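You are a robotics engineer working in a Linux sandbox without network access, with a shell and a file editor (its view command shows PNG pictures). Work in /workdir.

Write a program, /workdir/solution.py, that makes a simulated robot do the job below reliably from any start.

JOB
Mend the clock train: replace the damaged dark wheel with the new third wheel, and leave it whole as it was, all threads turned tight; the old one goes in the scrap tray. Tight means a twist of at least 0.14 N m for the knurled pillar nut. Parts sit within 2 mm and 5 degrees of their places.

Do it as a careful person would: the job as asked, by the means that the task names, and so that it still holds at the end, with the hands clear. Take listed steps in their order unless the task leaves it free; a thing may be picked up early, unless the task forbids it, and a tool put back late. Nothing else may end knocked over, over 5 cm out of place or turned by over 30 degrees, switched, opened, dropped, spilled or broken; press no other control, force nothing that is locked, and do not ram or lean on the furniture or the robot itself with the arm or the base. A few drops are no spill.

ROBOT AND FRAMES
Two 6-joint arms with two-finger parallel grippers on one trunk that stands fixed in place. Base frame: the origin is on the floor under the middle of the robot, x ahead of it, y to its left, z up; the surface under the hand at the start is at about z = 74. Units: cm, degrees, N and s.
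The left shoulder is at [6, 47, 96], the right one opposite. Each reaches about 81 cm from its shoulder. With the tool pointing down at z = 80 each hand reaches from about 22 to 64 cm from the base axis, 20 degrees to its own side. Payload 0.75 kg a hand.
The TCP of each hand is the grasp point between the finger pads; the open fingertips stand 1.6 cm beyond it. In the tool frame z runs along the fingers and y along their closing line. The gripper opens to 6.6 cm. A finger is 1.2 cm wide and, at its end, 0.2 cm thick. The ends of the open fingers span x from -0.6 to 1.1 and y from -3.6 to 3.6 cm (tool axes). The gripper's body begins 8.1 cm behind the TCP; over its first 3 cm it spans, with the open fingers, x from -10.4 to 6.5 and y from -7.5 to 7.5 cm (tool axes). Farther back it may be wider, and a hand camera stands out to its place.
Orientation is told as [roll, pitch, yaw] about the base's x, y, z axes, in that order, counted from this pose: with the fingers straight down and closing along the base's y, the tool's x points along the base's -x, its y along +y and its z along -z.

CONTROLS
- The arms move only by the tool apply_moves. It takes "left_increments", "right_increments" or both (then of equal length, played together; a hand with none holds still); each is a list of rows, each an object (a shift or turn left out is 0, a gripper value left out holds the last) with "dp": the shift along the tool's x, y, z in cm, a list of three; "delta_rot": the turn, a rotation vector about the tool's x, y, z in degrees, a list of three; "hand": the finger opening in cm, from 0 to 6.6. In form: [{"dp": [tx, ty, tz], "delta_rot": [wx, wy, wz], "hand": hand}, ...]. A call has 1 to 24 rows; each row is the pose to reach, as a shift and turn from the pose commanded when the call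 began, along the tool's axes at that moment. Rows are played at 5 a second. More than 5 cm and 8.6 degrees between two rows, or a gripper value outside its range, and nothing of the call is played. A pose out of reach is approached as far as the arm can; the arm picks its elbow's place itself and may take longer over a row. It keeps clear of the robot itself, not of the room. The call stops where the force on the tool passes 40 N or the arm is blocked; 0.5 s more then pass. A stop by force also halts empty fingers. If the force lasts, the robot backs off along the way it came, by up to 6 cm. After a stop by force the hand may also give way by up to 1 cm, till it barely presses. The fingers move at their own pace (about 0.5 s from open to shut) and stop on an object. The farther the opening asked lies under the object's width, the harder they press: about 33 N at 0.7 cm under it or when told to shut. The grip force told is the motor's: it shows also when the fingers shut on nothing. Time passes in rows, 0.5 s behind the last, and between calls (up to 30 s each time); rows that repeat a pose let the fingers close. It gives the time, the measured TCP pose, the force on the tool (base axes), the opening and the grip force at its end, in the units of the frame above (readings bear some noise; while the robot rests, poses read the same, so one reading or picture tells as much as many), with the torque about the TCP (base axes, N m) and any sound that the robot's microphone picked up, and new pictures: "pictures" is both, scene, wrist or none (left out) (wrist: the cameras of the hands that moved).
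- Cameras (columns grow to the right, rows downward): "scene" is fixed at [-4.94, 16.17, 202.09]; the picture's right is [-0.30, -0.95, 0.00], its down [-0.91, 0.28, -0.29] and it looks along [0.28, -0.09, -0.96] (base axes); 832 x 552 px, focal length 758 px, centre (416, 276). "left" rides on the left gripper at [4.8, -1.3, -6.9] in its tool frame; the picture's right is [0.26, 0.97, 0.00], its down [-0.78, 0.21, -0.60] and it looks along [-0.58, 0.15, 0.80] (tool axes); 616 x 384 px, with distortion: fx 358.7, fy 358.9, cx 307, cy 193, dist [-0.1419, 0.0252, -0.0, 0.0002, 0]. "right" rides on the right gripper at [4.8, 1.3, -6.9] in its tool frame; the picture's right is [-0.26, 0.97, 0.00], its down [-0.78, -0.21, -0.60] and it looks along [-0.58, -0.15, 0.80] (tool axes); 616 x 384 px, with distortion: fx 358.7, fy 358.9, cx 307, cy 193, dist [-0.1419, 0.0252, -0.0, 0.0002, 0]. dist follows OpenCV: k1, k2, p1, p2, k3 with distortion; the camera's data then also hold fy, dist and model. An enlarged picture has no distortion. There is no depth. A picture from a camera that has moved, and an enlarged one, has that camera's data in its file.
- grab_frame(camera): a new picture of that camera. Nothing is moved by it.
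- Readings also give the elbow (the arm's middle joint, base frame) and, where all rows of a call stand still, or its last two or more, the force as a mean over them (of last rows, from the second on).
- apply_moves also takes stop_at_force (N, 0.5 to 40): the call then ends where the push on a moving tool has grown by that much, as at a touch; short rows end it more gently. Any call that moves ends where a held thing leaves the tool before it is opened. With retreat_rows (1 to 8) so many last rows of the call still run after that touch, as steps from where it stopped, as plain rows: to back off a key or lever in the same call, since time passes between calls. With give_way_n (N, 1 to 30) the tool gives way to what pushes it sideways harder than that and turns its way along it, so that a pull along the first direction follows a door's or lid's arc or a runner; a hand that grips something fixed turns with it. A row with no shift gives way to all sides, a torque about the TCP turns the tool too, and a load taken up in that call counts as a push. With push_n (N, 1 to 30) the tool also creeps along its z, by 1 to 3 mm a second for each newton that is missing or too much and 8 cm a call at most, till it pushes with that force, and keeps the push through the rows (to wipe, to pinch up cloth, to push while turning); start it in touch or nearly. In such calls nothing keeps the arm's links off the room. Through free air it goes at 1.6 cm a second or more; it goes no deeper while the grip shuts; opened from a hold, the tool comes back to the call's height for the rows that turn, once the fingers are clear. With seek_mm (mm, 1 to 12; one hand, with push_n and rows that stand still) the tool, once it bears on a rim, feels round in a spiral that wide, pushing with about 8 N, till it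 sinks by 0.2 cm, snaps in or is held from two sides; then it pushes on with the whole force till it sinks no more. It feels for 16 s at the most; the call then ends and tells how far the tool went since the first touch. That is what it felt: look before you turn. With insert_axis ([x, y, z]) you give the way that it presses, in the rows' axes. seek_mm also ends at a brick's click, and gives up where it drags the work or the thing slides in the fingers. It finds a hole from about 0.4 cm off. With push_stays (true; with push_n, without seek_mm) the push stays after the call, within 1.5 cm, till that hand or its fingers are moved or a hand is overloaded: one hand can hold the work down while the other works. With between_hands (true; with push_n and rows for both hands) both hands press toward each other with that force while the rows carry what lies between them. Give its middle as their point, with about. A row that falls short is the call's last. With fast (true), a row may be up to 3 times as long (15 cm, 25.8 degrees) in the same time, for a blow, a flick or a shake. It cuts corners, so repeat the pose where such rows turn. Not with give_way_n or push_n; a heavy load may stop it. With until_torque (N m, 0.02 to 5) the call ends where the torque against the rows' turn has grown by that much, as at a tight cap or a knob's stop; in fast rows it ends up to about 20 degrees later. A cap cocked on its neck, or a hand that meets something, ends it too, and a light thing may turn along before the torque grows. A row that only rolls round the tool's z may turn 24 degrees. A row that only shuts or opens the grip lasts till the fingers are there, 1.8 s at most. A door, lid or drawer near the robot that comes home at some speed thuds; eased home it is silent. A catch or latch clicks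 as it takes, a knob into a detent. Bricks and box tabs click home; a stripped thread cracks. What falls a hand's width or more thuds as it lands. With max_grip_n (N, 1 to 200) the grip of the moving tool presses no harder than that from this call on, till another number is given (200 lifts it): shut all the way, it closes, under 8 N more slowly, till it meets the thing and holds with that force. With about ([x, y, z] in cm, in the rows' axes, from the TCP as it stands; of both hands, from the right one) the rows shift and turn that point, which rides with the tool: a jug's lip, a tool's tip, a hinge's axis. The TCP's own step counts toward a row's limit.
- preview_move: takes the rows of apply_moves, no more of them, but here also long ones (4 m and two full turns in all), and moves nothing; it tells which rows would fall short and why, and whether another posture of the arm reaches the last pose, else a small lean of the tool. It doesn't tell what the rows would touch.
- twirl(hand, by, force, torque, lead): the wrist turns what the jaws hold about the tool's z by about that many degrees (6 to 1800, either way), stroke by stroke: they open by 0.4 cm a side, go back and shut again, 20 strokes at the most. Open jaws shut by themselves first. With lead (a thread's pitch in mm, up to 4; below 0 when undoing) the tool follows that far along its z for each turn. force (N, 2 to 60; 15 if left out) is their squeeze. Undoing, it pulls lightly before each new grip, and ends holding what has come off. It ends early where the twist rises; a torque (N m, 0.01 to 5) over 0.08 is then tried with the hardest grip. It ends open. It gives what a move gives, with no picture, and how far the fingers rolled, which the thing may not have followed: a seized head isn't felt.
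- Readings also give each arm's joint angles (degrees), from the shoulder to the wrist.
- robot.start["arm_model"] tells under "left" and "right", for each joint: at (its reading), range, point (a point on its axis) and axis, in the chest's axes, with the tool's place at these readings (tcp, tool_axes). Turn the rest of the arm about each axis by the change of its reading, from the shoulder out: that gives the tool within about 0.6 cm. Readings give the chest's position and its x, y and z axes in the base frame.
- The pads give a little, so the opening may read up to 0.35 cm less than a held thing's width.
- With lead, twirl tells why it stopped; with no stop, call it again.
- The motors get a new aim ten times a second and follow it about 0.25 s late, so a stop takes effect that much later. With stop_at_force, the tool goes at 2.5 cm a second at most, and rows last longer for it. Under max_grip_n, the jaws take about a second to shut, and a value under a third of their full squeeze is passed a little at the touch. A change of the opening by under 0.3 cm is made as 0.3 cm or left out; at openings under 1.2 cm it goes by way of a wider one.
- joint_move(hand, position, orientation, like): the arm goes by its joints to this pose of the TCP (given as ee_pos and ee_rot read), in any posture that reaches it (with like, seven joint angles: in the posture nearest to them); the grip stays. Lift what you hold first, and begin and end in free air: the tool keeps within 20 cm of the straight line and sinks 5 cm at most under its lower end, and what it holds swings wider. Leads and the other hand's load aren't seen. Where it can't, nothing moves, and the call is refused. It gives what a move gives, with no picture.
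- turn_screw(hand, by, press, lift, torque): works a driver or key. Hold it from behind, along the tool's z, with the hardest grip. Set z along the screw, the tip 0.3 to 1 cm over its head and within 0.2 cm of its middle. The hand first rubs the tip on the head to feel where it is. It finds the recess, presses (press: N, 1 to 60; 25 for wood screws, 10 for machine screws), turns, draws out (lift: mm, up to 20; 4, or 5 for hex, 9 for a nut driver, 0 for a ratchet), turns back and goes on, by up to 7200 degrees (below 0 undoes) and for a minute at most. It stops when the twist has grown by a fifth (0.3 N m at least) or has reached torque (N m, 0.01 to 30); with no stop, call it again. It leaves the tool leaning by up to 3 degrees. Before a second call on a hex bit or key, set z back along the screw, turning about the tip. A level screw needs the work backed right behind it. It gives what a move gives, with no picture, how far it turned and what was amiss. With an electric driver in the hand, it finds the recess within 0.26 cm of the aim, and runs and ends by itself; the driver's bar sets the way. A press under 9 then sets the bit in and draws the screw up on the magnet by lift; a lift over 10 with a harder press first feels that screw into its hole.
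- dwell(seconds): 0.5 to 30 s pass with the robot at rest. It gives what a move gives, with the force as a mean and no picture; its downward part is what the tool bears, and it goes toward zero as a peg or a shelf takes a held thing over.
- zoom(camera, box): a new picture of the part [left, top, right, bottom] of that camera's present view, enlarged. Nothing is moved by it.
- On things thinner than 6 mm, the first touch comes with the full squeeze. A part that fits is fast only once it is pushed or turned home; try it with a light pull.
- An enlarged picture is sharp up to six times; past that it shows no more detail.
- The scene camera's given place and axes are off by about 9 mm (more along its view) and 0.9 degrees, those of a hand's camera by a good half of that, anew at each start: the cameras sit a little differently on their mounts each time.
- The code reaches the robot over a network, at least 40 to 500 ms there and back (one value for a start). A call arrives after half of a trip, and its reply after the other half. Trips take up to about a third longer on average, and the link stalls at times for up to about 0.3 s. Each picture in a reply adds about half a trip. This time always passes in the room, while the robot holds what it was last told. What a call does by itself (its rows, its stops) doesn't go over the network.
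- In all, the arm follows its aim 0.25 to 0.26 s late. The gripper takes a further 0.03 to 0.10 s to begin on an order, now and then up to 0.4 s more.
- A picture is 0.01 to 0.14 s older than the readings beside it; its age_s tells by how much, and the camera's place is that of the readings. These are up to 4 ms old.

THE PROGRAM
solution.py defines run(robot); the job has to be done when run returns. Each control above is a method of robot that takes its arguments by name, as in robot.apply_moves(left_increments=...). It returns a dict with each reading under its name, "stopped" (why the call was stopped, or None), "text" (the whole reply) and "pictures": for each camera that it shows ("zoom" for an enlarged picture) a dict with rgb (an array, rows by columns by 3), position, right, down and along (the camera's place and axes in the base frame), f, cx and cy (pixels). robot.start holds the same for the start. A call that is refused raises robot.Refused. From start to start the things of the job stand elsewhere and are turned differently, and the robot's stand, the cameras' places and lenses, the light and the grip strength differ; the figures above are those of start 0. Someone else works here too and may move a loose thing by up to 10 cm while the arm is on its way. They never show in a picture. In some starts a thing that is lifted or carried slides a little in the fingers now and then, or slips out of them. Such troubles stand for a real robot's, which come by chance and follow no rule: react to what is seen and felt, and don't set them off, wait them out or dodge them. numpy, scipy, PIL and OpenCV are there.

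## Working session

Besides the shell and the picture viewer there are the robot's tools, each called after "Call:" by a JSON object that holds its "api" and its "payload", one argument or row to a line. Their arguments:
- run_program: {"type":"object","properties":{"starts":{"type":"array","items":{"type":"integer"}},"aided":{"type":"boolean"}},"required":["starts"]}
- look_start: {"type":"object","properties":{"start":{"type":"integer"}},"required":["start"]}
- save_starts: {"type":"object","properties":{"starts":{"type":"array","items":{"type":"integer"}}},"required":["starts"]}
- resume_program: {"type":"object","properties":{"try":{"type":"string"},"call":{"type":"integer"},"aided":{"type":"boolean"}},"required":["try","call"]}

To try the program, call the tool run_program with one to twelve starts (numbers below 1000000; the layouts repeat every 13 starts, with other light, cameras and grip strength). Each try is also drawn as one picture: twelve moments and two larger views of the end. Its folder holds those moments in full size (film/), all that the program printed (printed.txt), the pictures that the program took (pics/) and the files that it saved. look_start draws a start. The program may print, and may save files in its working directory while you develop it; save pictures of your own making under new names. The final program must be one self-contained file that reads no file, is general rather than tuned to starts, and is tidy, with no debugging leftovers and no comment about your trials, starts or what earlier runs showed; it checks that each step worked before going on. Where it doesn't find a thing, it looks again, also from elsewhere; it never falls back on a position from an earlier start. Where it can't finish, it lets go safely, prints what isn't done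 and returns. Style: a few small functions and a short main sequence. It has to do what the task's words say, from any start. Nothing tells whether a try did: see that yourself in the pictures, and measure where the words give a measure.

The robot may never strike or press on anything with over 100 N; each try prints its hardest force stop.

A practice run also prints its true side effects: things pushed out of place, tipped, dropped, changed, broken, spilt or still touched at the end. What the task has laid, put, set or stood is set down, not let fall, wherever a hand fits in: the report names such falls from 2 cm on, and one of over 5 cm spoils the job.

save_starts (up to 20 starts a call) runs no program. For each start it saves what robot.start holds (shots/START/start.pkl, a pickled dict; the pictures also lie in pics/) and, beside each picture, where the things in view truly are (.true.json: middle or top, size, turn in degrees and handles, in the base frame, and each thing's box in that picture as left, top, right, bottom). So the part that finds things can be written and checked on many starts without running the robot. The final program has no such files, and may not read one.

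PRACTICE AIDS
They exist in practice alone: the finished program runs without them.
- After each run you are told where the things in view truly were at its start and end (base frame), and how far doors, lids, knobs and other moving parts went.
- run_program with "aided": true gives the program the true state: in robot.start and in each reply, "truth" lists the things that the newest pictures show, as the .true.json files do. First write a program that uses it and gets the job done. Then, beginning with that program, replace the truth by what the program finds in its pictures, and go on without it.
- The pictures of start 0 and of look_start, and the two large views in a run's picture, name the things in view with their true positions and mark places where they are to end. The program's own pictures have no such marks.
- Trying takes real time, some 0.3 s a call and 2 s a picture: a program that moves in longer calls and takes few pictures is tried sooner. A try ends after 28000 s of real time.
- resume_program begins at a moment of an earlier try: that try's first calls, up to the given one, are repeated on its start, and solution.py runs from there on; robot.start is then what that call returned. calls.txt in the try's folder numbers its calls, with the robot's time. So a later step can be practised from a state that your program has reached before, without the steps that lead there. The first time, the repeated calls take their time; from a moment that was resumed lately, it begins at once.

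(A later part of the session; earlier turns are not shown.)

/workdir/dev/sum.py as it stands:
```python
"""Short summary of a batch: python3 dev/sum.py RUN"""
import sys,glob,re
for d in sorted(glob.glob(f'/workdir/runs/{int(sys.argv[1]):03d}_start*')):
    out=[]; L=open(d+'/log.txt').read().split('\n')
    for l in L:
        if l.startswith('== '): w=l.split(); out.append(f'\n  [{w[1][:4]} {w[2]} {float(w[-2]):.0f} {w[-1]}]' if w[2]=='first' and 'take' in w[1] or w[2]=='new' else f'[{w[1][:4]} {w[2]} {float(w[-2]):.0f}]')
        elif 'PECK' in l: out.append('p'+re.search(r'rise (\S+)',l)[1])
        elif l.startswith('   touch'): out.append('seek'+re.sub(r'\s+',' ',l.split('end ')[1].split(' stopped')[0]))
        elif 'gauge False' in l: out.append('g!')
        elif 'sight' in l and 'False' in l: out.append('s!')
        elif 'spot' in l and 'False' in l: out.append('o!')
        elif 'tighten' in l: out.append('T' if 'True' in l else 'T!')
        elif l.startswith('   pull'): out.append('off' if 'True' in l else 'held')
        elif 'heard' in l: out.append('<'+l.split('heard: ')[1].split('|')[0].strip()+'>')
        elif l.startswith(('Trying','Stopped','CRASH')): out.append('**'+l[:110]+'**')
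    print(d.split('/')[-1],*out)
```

Call:
{"api": "run_program", "payload": {
  "starts": [60,61,62,63,64,65,66,67,68,69,70,71],
  "aided": true
}}

```text
start 60: the program ran to its end; ended at 908 s after 512 calls; force stops 0; side effects: none; picture: runs/043_start60/film.png
truly, at the start (base frame, cm): spring barrel middle [50.7, -10.8, 78.9], turned -135.0 degrees; centre wheel middle [48.1, -13.5, 78.9], turned -135.0 degrees; third wheel middle [32.9, -16.9, 75.7], turned -64.0 degrees; escape wheel middle [43.8, -17.8, 78.9], turned -135.0 degrees; train bridge middle [47.7, -13.8, 81.8], turned -135.0 degrees; knurled pillar nut middle [53.9, -7.6, 82.7], turned -135.0 degrees; knurled pillar nut middle [41.6, -19.9, 82.7], turned -135.0 degrees; damaged dark wheel middle [45.8, -15.8, 78.9], turned -135.0 degrees; scrap top [31.1, -26.2, 74.4], turned -135.0 degrees; leaflet middle [59.1, -30.3, 87.3], turned -133.0 degrees; wheel block middle [59.4, 1.4, 75.0], turned -135.0 degrees; scrap tray middle [31.1, -26.2, 75.2], turned -135.0 degrees; sweep hand middle [66.5, 23.3, 76.1], turned -135.0 degrees
truly, at the end (base frame, cm): spring barrel middle [50.7, -10.8, 78.9], turned -135.0 degrees; centre wheel middle [48.1, -13.5, 78.9], turned -135.0 degrees; third wheel middle [45.8, -15.7, 78.9], turned 110.0 degrees; escape wheel middle [43.8, -17.7, 78.9], turned 175.0 degrees; train bridge middle [47.7, -13.8, 81.8], turned -135.0 degrees; knurled pillar nut middle [53.9, -7.6, 82.7], turned -142.0 degrees; knurled pillar nut middle [41.6, -19.9, 82.7], turned -85.0 degrees; damaged dark wheel middle [31.1, -26.2, 76.2], turned -90.0 degrees; scrap top [31.1, -26.2, 74.4], turned -135.0 degrees; leaflet middle [59.1, -30.3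, 87.3], turned -133.0 degrees; scrap tray middle [31.1, -26.2, 75.2], turned -135.0 degrees

start 61: the program ran to its end; ended at 1206 s after 722 calls; force stops 0; side effects: none; picture: runs/043_start61/film.png
truly, at the start (base frame, cm): spring barrel middle [50.7, -10.8, 78.9], turned -135.0 degrees; centre wheel middle [48.1, -13.5, 78.9], turned -135.0 degrees; third wheel middle [38.3, -9.0, 75.7], turned -97.0 degrees; escape wheel middle [43.8, -17.8, 78.9], turned -135.0 degrees; train bridge middle [47.7, -13.8, 81.8], turned -135.0 degrees; knurled pillar nut middle [53.9, -7.6, 82.7], turned -135.0 degrees; knurled pillar nut middle [41.6, -19.9, 82.7], turned -135.0 degrees; damaged dark wheel middle [45.8, -15.8, 78.9], turned -135.0 degrees; scrap top [36.3, -27.9, 74.4], turned 133.0 degrees; wheel block middle [59.4, 1.4, 75.0], turned -135.0 degrees; scrap tray middle [36.3, -27.9, 75.2], turned 133.0 degrees; sweep hand middle [66.5, 23.3, 76.1], turned -135.0 degrees
truly, at the end (base frame, cm): spring barrel middle [50.7, -10.8, 78.9], turned -135.0 degrees; centre wheel middle [48.1, -13.5, 78.9], turned -135.0 degrees; third wheel middle [45.8, -15.7, 78.9], turned 7.0 degrees; escape wheel middle [43.8, -17.7, 78.9], turned -180.0 degrees; train bridge middle [47.7, -13.8, 81.8], turned -135.0 degrees; knurled pillar nut middle [53.9, -7.6, 82.7], turned -151.0 degrees; knurled pillar nut middle [41.6, -19.9, 82.7], turned -59.0 degrees; damaged dark wheel middle [37.3, -23.6, 76.2], turned 53.0 degrees; scrap top [36.3, -27.9, 74.4], turned 133.0 degrees; scrap tray middle [36.3, -27.9, 75.2], turned 133.0 degrees

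start 62: the program ran to its end; ended at 1046 s after 525 calls; force stops 0; side effects: none; picture: runs/043_start62/film.png
truly, at the start (base frame, cm): spring barrel middle [54.2, -7.3, 78.9], turned -135.0 degrees; centre wheel middle [51.6, -9.9, 78.9], turned -135.0 degrees; third wheel middle [51.5, 0.7, 75.8], turned 143.0 degrees; escape wheel middle [47.3, -14.2, 78.9], turned -135.0 degrees; train bridge middle [51.3, -10.3, 81.8], turned -135.0 degrees; knurled pillar nut middle [57.4, -4.1, 82.7], turned -135.0 degrees; knurled pillar nut middle [45.1, -16.4, 82.7], turned -135.0 degrees; damaged dark wheel middle [49.3, -12.2, 78.9], turned -135.0 degrees; scrap top [34.6, -22.6, 74.4], turned -135.0 degrees; scrap tray middle [34.6, -22.6, 75.2], turned -135.0 degrees; wheel block middle [62.9, 4.9, 75.0], turned -135.0 degrees; leaflet middle [70.8, -20.6, 87.3], turned -127.0 degrees
truly, at the end (base frame, cm): spring barrel middle [54.2, -7.3, 78.9], turned -135.0 degrees; centre wheel middle [51.6, -9.9, 78.9], turned -135.0 degrees; third wheel middle [49.3, -12.2, 78.9], turned 95.0 degrees; escape wheel middle [47.3, -14.2, 78.9], turned 153.0 degrees; train bridge middle [51.3, -10.2, 81.8], turned -135.0 degrees; knurled pillar nut middle [57.4, -4.1, 82.7], turned -86.0 degrees; knurled pillar nut middle [45.1, -16.4, 82.7], turned -71.0 degrees; damaged dark wheel middle [34.9, -22.6, 76.1], turned -75.0 degrees; scrap top [34.6, -22.6, 74.4], turned -135.0 degrees; scrap tray middle [34.6, -22.6, 75.2], turned -135.0 degrees

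start 63: the program ran to its end; ended at 908 s after 405 calls; force stops 0; side effects: none; picture: runs/043_start63/film.png
truly, at the start (base frame, cm): spring barrel middle [38.5, 8.2, 78.9], turned -90.0 degrees; centre wheel middle [38.5, 4.5, 78.9], turned -90.0 degrees; third wheel middle [43.9, 7.3, 76.9], turned 176.0 degrees; escape wheel middle [38.5, -1.6, 78.9], turned -90.0 degrees; train bridge middle [38.5, 4.0, 81.8], turned -90.0 degrees; knurled pillar nut middle [38.5, 12.7, 82.7], turned -90.0 degrees; knurled pillar nut middle [38.5, -4.7, 82.7], turned -90.0 degrees; damaged dark wheel middle [38.5, 1.2, 78.9], turned -90.0 degrees; scrap top [35.5, -16.5, 74.4], turned -90.0 degrees; wheel block middle [36.0, 23.0, 75.0], turned -90.0 degrees; leaflet middle [62.0, 15.7, 87.3], turned -85.0 degrees; scrap tray middle [35.5, -16.5, 75.2], turned -90.0 degrees; sweep hand middle [25.5, 43.5, 76.1], turned -90.0 degrees; glazed clock bezel middle [42.0, 54.5, 74.7], turned -90.0 degrees; hands board middle [25.7, 53.0, 75.0], turned -90.0 degrees
truly, at the end (base frame, cm): spring barrel middle [38.5, 8.2, 78.9], turned -90.0 degrees; centre wheel middle [38.5, 4.5, 78.9], turned -90.0 degrees; third wheel middle [38.5, 1.2, 78.9], turned -59.0 degrees; escape wheel middle [38.5, -1.6, 78.9], turned -33.0 degrees; train bridge middle [38.5, 4.0, 81.8], turned -90.0 degrees; knurled pillar nut middle [38.5, 12.7, 82.7], turned -31.0 degrees; knurled pillar nut middle [38.5, -4.7, 82.7], turned -9.0 degrees; damaged dark wheel middle [35.4, -16.6, 76.1], turned -116.0 degrees; scrap top [35.5, -16.5, 74.4], turned -90.0 degrees; glazed clock bezel middle [42.0, 54.5, 74.7], turned -90.0 degrees; long clock hand middle [25.9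, 49.0, 76.0], turned -90.0 degrees; sweep hand middle [25.5, 43.5, 76.1], turned -90.0 degrees; hands board middle [25.7, 53.0, 75.0], turned -90.0 degrees; wheel block middle [36.0, 23.0, 75.0], turned -90.0 degrees; leaflet middle [62.0, 15.7, 87.3], turned -85.0 degrees; leaflet middle [66.4, 73.5, 87.3], turned -90.0 degrees

start 64: the program ran to its end; ended at 792 s after 389 calls; force stops 0; side effects: none; picture: runs/043_start64/film.png
truly, at the start (base frame, cm): spring barrel middle [38.5, 8.2, 78.9], turned -90.0 degrees; centre wheel middle [38.5, 4.5, 78.9], turned -90.0 degrees; third wheel middle [48.9, 17.0, 75.7], turned 48.0 degrees; escape wheel middle [38.5, -1.6, 78.9], turned -90.0 degrees; train bridge middle [38.5, 4.0, 81.8], turned -90.0 degrees; knurled pillar nut middle [38.5, 12.7, 82.7], turned -90.0 degrees; knurled pillar nut middle [38.5, -4.7, 82.7], turned -90.0 degrees; damaged dark wheel middle [38.5, 1.3, 78.9], turned -90.0 degrees; scrap top [35.5, -16.5, 74.4], turned -90.0 degrees; scrap tray middle [35.5, -16.5, 75.2], turned -90.0 degrees; wheel block middle [36.0, 23.0, 75.0], turned -90.0 degrees; leaflet middle [65.9, 5.2, 87.3], turned -97.0 degrees; sweep hand middle [25.5, 43.5, 76.1], turned -90.0 degrees
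truly, at the end (base frame, cm): spring barrel middle [38.5, 8.2, 78.9], turned -90.0 degrees; centre wheel middle [38.5, 4.5, 78.9], turned -90.0 degrees; third wheel middle [38.5, 1.2, 78.9], turned 5.0 degrees; escape wheel middle [38.5, -1.6, 78.9], turned -107.0 degrees; train bridge middle [38.5, 4.0, 81.8], turned -90.0 degrees; knurled pillar nut middle [38.5, 12.7, 82.7], turned -25.0 degrees; knurled pillar nut middle [38.5, -4.7, 82.7], turned 22.0 degrees; damaged dark wheel middle [35.5, -16.6, 76.1], turned -131.0 degrees; scrap top [35.5, -16.5, 74.4], turned -90.0 degrees; glazed clock bezel middle [42.0, 54.5, 74.7], turned -90.0 degrees; long clock hand middle [25.8, 49.0, 76.0], turned -90.0 degrees; sweep hand middle [25.5, 43.5, 76.1], turned -90.0 degrees; hour stud middle [27.9, 59.8, 76.1], turned -90.0 degrees; short clock hand middle [24.9, 54.5, 76.0], turned -90.0 degrees; hands board middle [25.7, 53.0, 75.0], turned -90.0 degrees; hour stud middle [23.5, 59.8, 76.1], turned -90.0 degrees

start 65: the program ran to its end; ended at 906 s after 429 calls; force stops 0; side effects: none; picture: runs/043_start65/film.png
truly, at the start (base frame, cm): spring barrel middle [38.5, 8.2, 78.9], turned -90.0 degrees; centre wheel middle [38.5, 4.5, 78.9], turned -90.0 degrees; third wheel middle [30.8, 16.9, 75.7], turned 88.0 degrees; escape wheel middle [38.5, -1.6, 78.9], turned -90.0 degrees; train bridge middle [38.5, 4.0, 81.8], turned -90.0 degrees; knurled pillar nut middle [38.5, 12.7, 82.7], turned -90.0 degrees; knurled pillar nut middle [38.5, -4.7, 82.7], turned -90.0 degrees; damaged dark wheel middle [38.5, 1.2, 78.9], turned -90.0 degrees; scrap top [35.5, -16.5, 74.4], turned -90.0 degrees; scrap tray middle [35.5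, -16.5, 75.2], turned -90.0 degrees; wheel block middle [36.0, 23.0, 75.0], turned -90.0 degrees; leaflet middle [60.8, 6.8, 87.3], turned -101.0 degrees; sweep hand middle [25.5, 43.5, 76.1], turned -90.0 degrees
truly, at the end (base frame, cm): spring barrel middle [38.5, 8.2, 78.9], turned -90.0 degrees; centre wheel middle [38.5, 4.5, 78.9], turned -90.0 degrees; third wheel middle [38.5, 1.2, 78.9], turned -42.0 degrees; escape wheel middle [38.5, -1.6, 78.9], turned 139.0 degrees; train bridge middle [38.5, 4.0, 81.8], turned -90.0 degrees; knurled pillar nut middle [38.5, 12.7, 82.7], turned -25.0 degrees; knurled pillar nut middle [38.5, -4.7, 82.7], turned -70.0 degrees; damaged dark wheel middle [35.7, -16.3, 76.1], turned -160.0 degrees; scrap top [35.5, -16.5, 74.4], turned -90.0 degrees; glazed clock bezel middle [42.0, 54.5, 74.7], turned -90.0 degrees; long clock hand middle [25.9, 49.0, 76.0], turned -90.0 degrees; sweep hand middle [25.5, 43.5, 76.1], turned -90.0 degrees; hour stud middle [27.9, 59.8, 76.1], turned -90.0 degrees; short clock hand middle [25.0, 54.5, 76.0], turned -90.0 degrees; hands board middle [25.7, 53.0, 75.0], turned -90.0 degrees; wheel block middle [36.0, 23.0, 75.0], turned -90.0 degrees

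start 66: the program ran to its end; ended at 727 s after 373 calls; force stops 0; side effects: none; picture: runs/043_start66/film.png
truly, at the start (base frame, cm): spring barrel middle [38.5, 8.2, 78.9], turned -90.0 degrees; centre wheel middle [38.5, 4.5, 78.9], turned -90.0 degrees; third wheel middle [46.3, -2.5, 75.8], turned 167.0 degrees; escape wheel middle [38.5, -1.6, 78.9], turned -90.0 degrees; train bridge middle [38.5, 4.0, 81.8], turned -90.0 degrees; knurled pillar nut middle [38.5, 12.7, 82.7], turned -90.0 degrees; knurled pillar nut middle [38.5, -4.7, 82.7], turned -90.0 degrees; damaged dark wheel middle [38.5, 1.2, 78.9], turned -90.0 degrees; scrap top [35.5, -16.5, 74.4], turned -90.0 degrees; wheel block middle [36.0, 23.0, 75.0], turned -90.0 degrees; scrap tray middle [35.5, -16.5, 75.2], turned -90.0 degrees; leaflet middle [68.1, 7.6, 87.3], turned -86.0 degrees; sweep hand middle [25.5, 43.5, 76.1], turned -90.0 degrees
truly, at the end (base frame, cm): spring barrel middle [38.5, 8.2, 78.9], turned -90.0 degrees; centre wheel middle [38.5, 4.5, 78.9], turned -90.0 degrees; third wheel middle [38.5, 1.3, 78.9], turned -94.0 degrees; escape wheel middle [38.5, -1.6, 78.9], turned -58.0 degrees; train bridge middle [38.5, 4.0, 81.8], turned -90.0 degrees; knurled pillar nut middle [38.5, 12.7, 82.7], turned -28.0 degrees; knurled pillar nut middle [38.5, -4.7, 82.7], turned -24.0 degrees; damaged dark wheel middle [35.5, -16.4, 76.1], turned -131.0 degrees; scrap top [35.5, -16.5, 74.4], turned -90.0 degrees; glazed clock bezel middle [42.0, 54.5, 74.7], turned -90.0 degrees; long clock hand middle [25.9, 49.0, 76.0], turned -90.0 degrees; hour stud middle [27.9, 59.8, 76.1], turned -90.0 degrees; sweep hand middle [25.5, 43.5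, 76.1], turned -90.0 degrees; short clock hand middle [25.0, 54.5, 76.0], turned -90.0 degrees; hands board middle [25.7, 53.0, 75.0], turned -90.0 degrees; hour stud middle [23.5, 59.8, 76.1], turned -90.0 degrees

start 67: the program ran to its end; ended at 920 s after 471 calls; force stops 0; side effects: none; picture: runs/043_start67/film.png
truly, at the start (base frame, cm): spring barrel middle [54.2, -7.3, 78.9], turned -135.0 degrees; centre wheel middle [51.6, -9.9, 78.9], turned -135.0 degrees; third wheel middle [50.6, 18.2, 75.7], turned 56.0 degrees; escape wheel middle [47.3, -14.2, 78.9], turned -135.0 degrees; train bridge middle [51.3, -10.3, 81.8], turned -135.0 degrees; knurled pillar nut middle [57.4, -4.1, 82.7], turned -135.0 degrees; knurled pillar nut middle [45.1, -16.4, 82.7], turned -135.0 degrees; damaged dark wheel middle [49.3, -12.2, 78.9], turned -135.0 degrees; scrap top [34.6, -22.6, 74.4], turned -135.0 degrees; scrap tray middle [34.6, -22.6, 75.2], turned -135.0 degrees; wheel block middle [55.6, 10.5, 75.0], turned -129.0 degrees; leaflet middle [72.5, -24.0, 87.3], turned -151.0 degrees
truly, at the end (base frame, cm): spring barrel middle [54.2, -7.3, 78.9], turned -135.0 degrees; centre wheel middle [51.6, -9.9, 78.9], turned -135.0 degrees; third wheel middle [49.3, -12.2, 78.9], turned -4.0 degrees; escape wheel middle [47.3, -14.2, 78.9], turned 176.0 degrees; train bridge middle [51.3, -10.2, 81.8], turned -135.0 degrees; knurled pillar nut middle [57.4, -4.1, 82.7], turned -63.0 degrees; knurled pillar nut middle [45.1, -16.4, 82.7], turned -56.0 degrees; damaged dark wheel middle [34.7, -22.8, 76.1], turned -90.0 degrees; scrap top [34.6, -22.6, 74.4], turned -135.0 degrees; scrap tray middle [34.6, -22.6, 75.2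], turned -135.0 degrees

start 68: the program ran to its end; ended at 980 s after 462 calls; force stops 0; side effects: none; picture: runs/043_start68/film.png
truly, at the start (base frame, cm): spring barrel middle [54.2, -7.3, 78.9], turned -135.0 degrees; centre wheel middle [51.6, -9.9, 78.9], turned -135.0 degrees; third wheel middle [49.4, 7.2, 75.7], turned -51.0 degrees; escape wheel middle [47.3, -14.2, 78.9], turned -135.0 degrees; train bridge middle [51.3, -10.3, 81.8], turned -135.0 degrees; knurled pillar nut middle [57.4, -4.1, 82.7], turned -135.0 degrees; knurled pillar nut middle [45.1, -16.4, 82.7], turned -135.0 degrees; damaged dark wheel middle [49.3, -12.2, 78.9], turned -135.0 degrees; scrap top [34.6, -22.6, 74.4], turned -135.0 degrees; scrap tray middle [34.6, -22.6, 75.2], turned -135.0 degrees; wheel block middle [62.9, 4.9, 75.0], turned -135.0 degrees; leaflet middle [69.8, -27.8, 87.3], turned -116.0 degrees
truly, at the end (base frame, cm): spring barrel middle [54.2, -7.3, 78.9], turned -135.0 degrees; centre wheel middle [51.6, -9.9, 78.9], turned -135.0 degrees; third wheel middle [49.3, -12.2, 78.9], turned 18.0 degrees; escape wheel middle [47.3, -14.2, 78.9], turned 154.0 degrees; train bridge middle [51.2, -10.3, 81.8], turned -135.0 degrees; knurled pillar nut middle [57.4, -4.1, 82.7], turned -86.0 degrees; knurled pillar nut middle [45.1, -16.4, 82.7], turned -174.0 degrees; damaged dark wheel middle [34.6, -22.6, 76.1], turned -90.0 degrees; scrap top [34.6, -22.6, 74.4], turned -135.0 degrees; leaflet middle [69.8, -27.8, 87.3], turned -116.0 degrees; scrap tray middle [34.6, -22.6, 75.2], turned -135.0 degrees

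start 69: the program ran to its end; ended at 890 s after 419 calls; force stops 0; side effects: none; picture: runs/043_start69/film.png
truly, at the start (base frame, cm): spring barrel middle [38.5, 8.2, 78.9], turned -90.0 degrees; centre wheel middle [38.5, 4.5, 78.9], turned -90.0 degrees; third wheel middle [28.4, 9.8, 75.7], turned 100.0 degrees; escape wheel middle [38.5, -1.6, 78.9], turned -90.0 degrees; train bridge middle [38.5, 4.0, 81.8], turned -90.0 degrees; knurled pillar nut middle [38.5, 12.7, 82.7], turned -90.0 degrees; knurled pillar nut middle [38.5, -4.7, 82.7], turned -90.0 degrees; damaged dark wheel middle [38.5, 1.3, 78.9], turned -90.0 degrees; scrap top [42.8, -13.3, 74.4], turned -91.0 degrees; scrap tray middle [42.8, -13.3, 75.2], turned -91.0 degrees; wheel block middle [36.0, 23.0, 75.0], turned -90.0 degrees; leaflet middle [66.9, 10.4, 87.3], turned -97.0 degrees
truly, at the end (base frame, cm): spring barrel middle [38.5, 8.2, 78.9], turned -90.0 degrees; centre wheel middle [38.5, 4.5, 78.9], turned -90.0 degrees; third wheel middle [38.5, 1.3, 78.9], turned 30.0 degrees; escape wheel middle [38.5, -1.6, 78.9], turned -33.0 degrees; train bridge middle [38.5, 4.0, 81.8], turned -90.0 degrees; knurled pillar nut middle [38.5, 12.7, 82.7], turned -158.0 degrees; knurled pillar nut middle [38.5, -4.7, 82.7], turned -8.0 degrees; damaged dark wheel middle [43.1, -13.1, 76.1], turned 152.0 degrees; scrap top [42.8, -13.3, 74.4], turned -91.0 degrees; glazed clock bezel middle [42.0, 54.5, 74.7], turned -90.0 degrees; long clock hand middle [25.8, 49.0, 76.0], turned -90.0 degrees; sweep hand middle [25.5, 43.5, 76.1], turned -90.0 degrees; hour stud middle [27.9, 59.8, 76.1], turned -90.0 degrees; short clock hand middle [24.9, 54.5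, 76.0], turned -90.0 degrees; hands board middle [25.7, 53.0, 75.0], turned -90.0 degrees; hour stud middle [23.5, 59.8, 76.1], turned -90.0 degrees

start 70: the program ran to its end; ended at 922 s after 480 calls; force stops 0; side effects: none; picture: runs/043_start70/film.png
truly, at the start (base frame, cm): spring barrel middle [38.5, -1.8, 78.9], turned -90.0 degrees; centre wheel middle [38.5, -5.5, 78.9], turned -90.0 degrees; third wheel middle [33.7, 23.4, 75.7], turned 78.0 degrees; escape wheel middle [38.5, -11.6, 78.9], turned -90.0 degrees; train bridge middle [38.5, -6.0, 81.8], turned -90.0 degrees; knurled pillar nut middle [38.5, 2.7, 82.7], turned -90.0 degrees; knurled pillar nut middle [38.5, -14.7, 82.7], turned -90.0 degrees; damaged dark wheel middle [38.5, -8.8, 78.9], turned -90.0 degrees; scrap top [35.5, -26.5, 74.4], turned -90.0 degrees; scrap tray middle [35.5, -26.5, 75.2], turned -90.0 degrees; wheel block middle [36.0, 13.0, 75.0], turned -90.0 degrees; leaflet middle [65.5, -8.2, 87.3], turned -99.0 degrees; sweep hand middle [25.5, 33.5, 76.1], turned -90.0 degrees; long clock hand middle [25.9, 39.0, 76.0], turned -90.0 degrees
truly, at the end (base frame, cm): spring barrel middle [38.5, -1.8, 78.9], turned -90.0 degrees; centre wheel middle [38.5, -5.5, 78.9], turned -90.0 degrees; third wheel middle [38.5, -8.8, 78.9], turned -10.0 degrees; escape wheel middle [38.5, -11.6, 78.9], turned -120.0 degrees; train bridge middle [38.5, -6.0, 81.8], turned -90.0 degrees; knurled pillar nut middle [38.5, 2.7, 82.7], turned 2.0 degrees; knurled pillar nut middle [38.5, -14.7, 82.7], turned -40.0 degrees; damaged dark wheel middle [31.8, -27.8, 76.1], turned -63.0 degrees; scrap top [35.5, -26.5, 74.4], turned -90.0 degrees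; glazed clock bezel middle [42.0, 44.5, 74.7], turned -90.0 degrees; hour stud middle [27.9, 49.8, 76.1], turned -90.0 degrees; short clock hand middle [25.0, 44.5, 76.0], turned -90.0 degrees; hour stud middle [23.5, 49.8, 76.1], turned -90.0 degrees; wooden clock case middle [42.9, 63.5, 75.1], turned -90.0 degrees; long clock hand middle [25.9, 39.0, 76.0], turned -90.0 degrees; hands board middle [25.7, 43.0, 75.0], turned -90.0 degrees
Trying again: the escape wheel slipped out of the fingers.

start 71: the program ran to its end; ended at 861 s after 411 calls; force stops 0; side effects: none; picture: runs/043_start71/film.png
truly, at the start (base frame, cm): spring barrel middle [38.5, 8.2, 78.9], turned -90.0 degrees; centre wheel middle [38.5, 4.5, 78.9], turned -90.0 degrees; third wheel middle [47.5, 6.8, 75.7], turned -34.0 degrees; escape wheel middle [38.5, -1.6, 78.9], turned -90.0 degrees; train bridge middle [38.5, 4.0, 81.8], turned -90.0 degrees; knurled pillar nut middle [38.5, 12.7, 82.7], turned -90.0 degrees; knurled pillar nut middle [38.5, -4.7, 82.7], turned -90.0 degrees; damaged dark wheel middle [38.5, 1.2, 78.9], turned -90.0 degrees; scrap top [35.5, -16.5, 74.4], turned -90.0 degrees; scrap tray middle [35.5, -16.5, 75.2], turned -90.0 degrees; wheel block middle [36.0, 23.0, 75.0], turned -90.0 degrees; leaflet middle [67.4, 8.0, 87.3], turned -86.0 degrees; sweep hand middle [25.5, 43.5, 76.1], turned -90.0 degrees
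truly, at the end (base frame, cm): spring barrel middle [38.5, 8.2, 78.9], turned -90.0 degrees; centre wheel middle [38.5, 4.5, 78.9], turned -90.0 degrees; third wheel middle [38.5, 1.3, 78.9], turned 34.0 degrees; escape wheel middle [38.5, -1.6, 78.9], turned -27.0 degrees; train bridge middle [38.5, 4.0, 81.8], turned -90.0 degrees; knurled pillar nut middle [38.5, 12.7, 82.7], turned -2.0 degrees; knurled pillar nut middle [38.5, -4.7, 82.7], turned -64.0 degrees; damaged dark wheel middle [35.4, -16.5, 76.1], turned -131.0 degrees; scrap top [35.5, -16.5, 74.4], turned -90.0 degrees; glazed clock bezel middle [42.0, 54.5, 74.7], turned -90.0 degrees; long clock hand middle [25.9, 49.0, 76.0], turned -90.0 degrees; hour stud middle [27.9, 59.8, 76.1], turned -90.0 degrees; sweep hand middle [25.5, 43.5, 76.1], turned -90.0 degrees; short clock hand middle [25.0, 54.5, 76.0], turned -90.0 degrees; hands board middle [25.7, 53.0, 75.0], turned -90.0 degrees; hour stud middle [23.5, 59.8, 76.1], turned -90.0 degrees
```

```bash
cd /workdir && ls && wc -l src/*.py && python3 dev/sum.py 43 2>&1 | cut -c1-260 | head -80
```

```text
dev
pics
runs
shots
solution.py
src
src_old
start0
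  108 src/10_geom.py
  305 src/20_vision.py
  118 src/30_shapes.py
  346 src/40_hand.py
  289 src/50_bench.py
  195 src/60_workshop.py
  155 src/70_plan.py
  380 src/80_steps.py
   81 src/90_main.py
 1977 total
043_start60 
  [take first 25 23:42] off [take second 188] off [take train 283] [take escape 307] [scra damaged 334] 
  [fit new 368 23:54] g! p0.12 [fit escape 441] s! g! g! p0.09 [fit train 476] g! g! g! p1.09 g! p1.36 g! p1.35 g! p1.33 g! p1.35 g! p1.33 g! p1.33 p0.31 p1.66 p0.30 [fit second 587] seek[ 0.04 -0.02 0.42] dt 18.5 held T [fit first 714] seek[-0.1 -0. 0.54] dt 
043_start61 
  [take first 27 23:42] s! held off [take second 214] off [take train 311] [take escape 342] [scra damaged 376] 
  [fit new 416 23:56] g! p0.22 [fit escape 460] g! g! p0.68 g! p0.60 g! p0.62 g! p0.59 g! p0.62 g! p0.62 g! p0.60 g! p0.61 g! p0.64 g! p0.03 [fit train 587] p0.48 p0.50 p0.53 p0.59 p0.75 p0.66 p1.44 p0.67 p1.44 p0.58 p0.46 p0.63 p1.20 p0.09 [fit second 830] se
043_start62 
  [take first 28 23:42] s! off [take second 264] off [take train 367] [take escape 393] s! s! s! [scra damaged 425] 
  [fit new 465 23:58] g! p0.17 [fit escape 548] s! s! g! p0.00 [fit train 589] p0.12 [fit second 623] seek[-0.08 -0.07 0.45] dt 18.5 held T [fit first 755] seek[-0.08 -0.01 0.44] dt 16.8 held T! T
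043_start63 
  [take first 32 23:42] off s! [take second 149] off s! s! s! [take train 274] [take escape 308] s! s! s! s! [scra damaged 346] 
  [fit new 395 23:55] g! p0.82 g! p-0.02 [fit escape 476] s! s! s! g! p0.02 [fit train 521] p0.13 [fit second 565] s! s! seek[-0.03 -0.03 0.53] dt 10.5 held T! T [fit first 729] seek[-0.03 -0.02 0.51] dt 15.4 held T! T
043_start64 
  [take first 26 23:42] off s! s! s! [take second 126] off s! [take train 230] [take escape 257] s! s! s! [scra damaged 303] 
  [fit new 338 23:53] g! p0.15 [fit escape 411] s! s! s! g! p-0.07 [fit train 452] p0.07 [fit second 488] s! seek[-0.14 0.02 0.73] dt 12.9 held T [fit first 660] s! s! seek[-0.03 -0.01 0.41] dt 18.4 held T
043_start65 
  [take first 30 23:42] off s! s! s! [take second 137] off s! [take train 257] [take escape 296] s! s! s! s! [scra damaged 333] o! 
  [fit new 384 23:55] s! s! g! p0.06 [fit escape 461] s! g! g! p0.71 g! p0.05 [fit train 555] p-0.05 [fit second 593] seek[ 0.03 -0.05 0.34] dt 19.1 held T! T [fit first 761] s! seek[0.02 0.02 0.45] dt 11.7 held T
043_start66 
  [take first 26 23:41] off [take second 124] off [take train 225] [take escape 254] [scra damaged 286] 
  [fit new 328 23:52] g! p0.21 [fit escape 362] g! p0.74 g! p-0.04 [fit train 412] p0.09 [fit second 448] seek[-0.11 -0.05 0.52] dt 18.5 held T [fit first 583] seek[-0.03 -0.03 0.48] dt 18.6 held T
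043_start67 o! 
  [take first 26 23:42] s! off s! [take second 219] off [take train 311] [take escape 338] s! s! s! [scra damaged 365] 
  [fit new 403 23:56] s! g! p0.20 [fit escape 488] s! s! g! p0.06 [fit train 524] p0.05 [fit second 561] s! seek[-0.11 0.04 0.59] dt 18.5 held T [fit first 695] s! seek[-0.12 0.03 0.49] dt 18.5 held T
043_start68 
  [take first 30 23:42] s! off [take second 255] off [take train 362] [take escape 394] s! s! s! [scra damaged 428] 
  [fit new 466 23:58] s! g! p0.17 [fit escape 514] s! s! g! p0.02 [fit train 557] p0.04 [fit second 601] s! seek[-0.21 -0. 0.66] dt 10.8 held T [fit first 740] seek[ 0.2 -0.01 0.38] dt 8.7 held T
043_start69 
  [take first 32 23:42] off [take second 142] off s! s! [take train 262] [take escape 295] s! [scra damaged 339] s! s! s! o! 
  [fit new 393 23:54] g! p0.67 g! p0.60 g! p0.59 g! p1.18 g! p1.16 p0.17 [fit escape 499] g! p0.10 [fit train 548] p-0.00 [fit second 590] seek[-0.01 0.04 0.57] dt 13.3 held T [fit first 736] seek[-0.03 0.02 0.54] dt 15.2 held T
043_start70 
  [take first 27 23:42] off s! s! s! [take second 134] off s! s! [take train 246] [take escape 278] s! s! s! [scra damaged 317] 
  [fit new 354 23:53] s! s! g! p0.14 [fit escape 390] s! s! s! s! s! s! s! s! **Trying again: the escape wheel slipped out of the fingers.** s! s! s! g! p0.06 [fit train 539] p0.10 [fit second 582] seek[0.07 0.02 0.39] dt 18.6 held T [fit first 723] s! s! seek
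043_start71 
  [take first 31 23:42] off [take second 139] off [take train 254] [take escape 286] s! s! s! [scra damaged 328] 
  [fit new 375 23:54] g! p0.16 [fit escape 422] s! s! s! s! s! s! s! s! s! s! s! g! p-0.00 [fit train 542] p0.10 [fit second 592] seek[-0.05 -0.07 0.54] dt 11.4 held T [fit first 720] s! seek[ 0.1 -0.04 0.42] dt 13.1 held T
```

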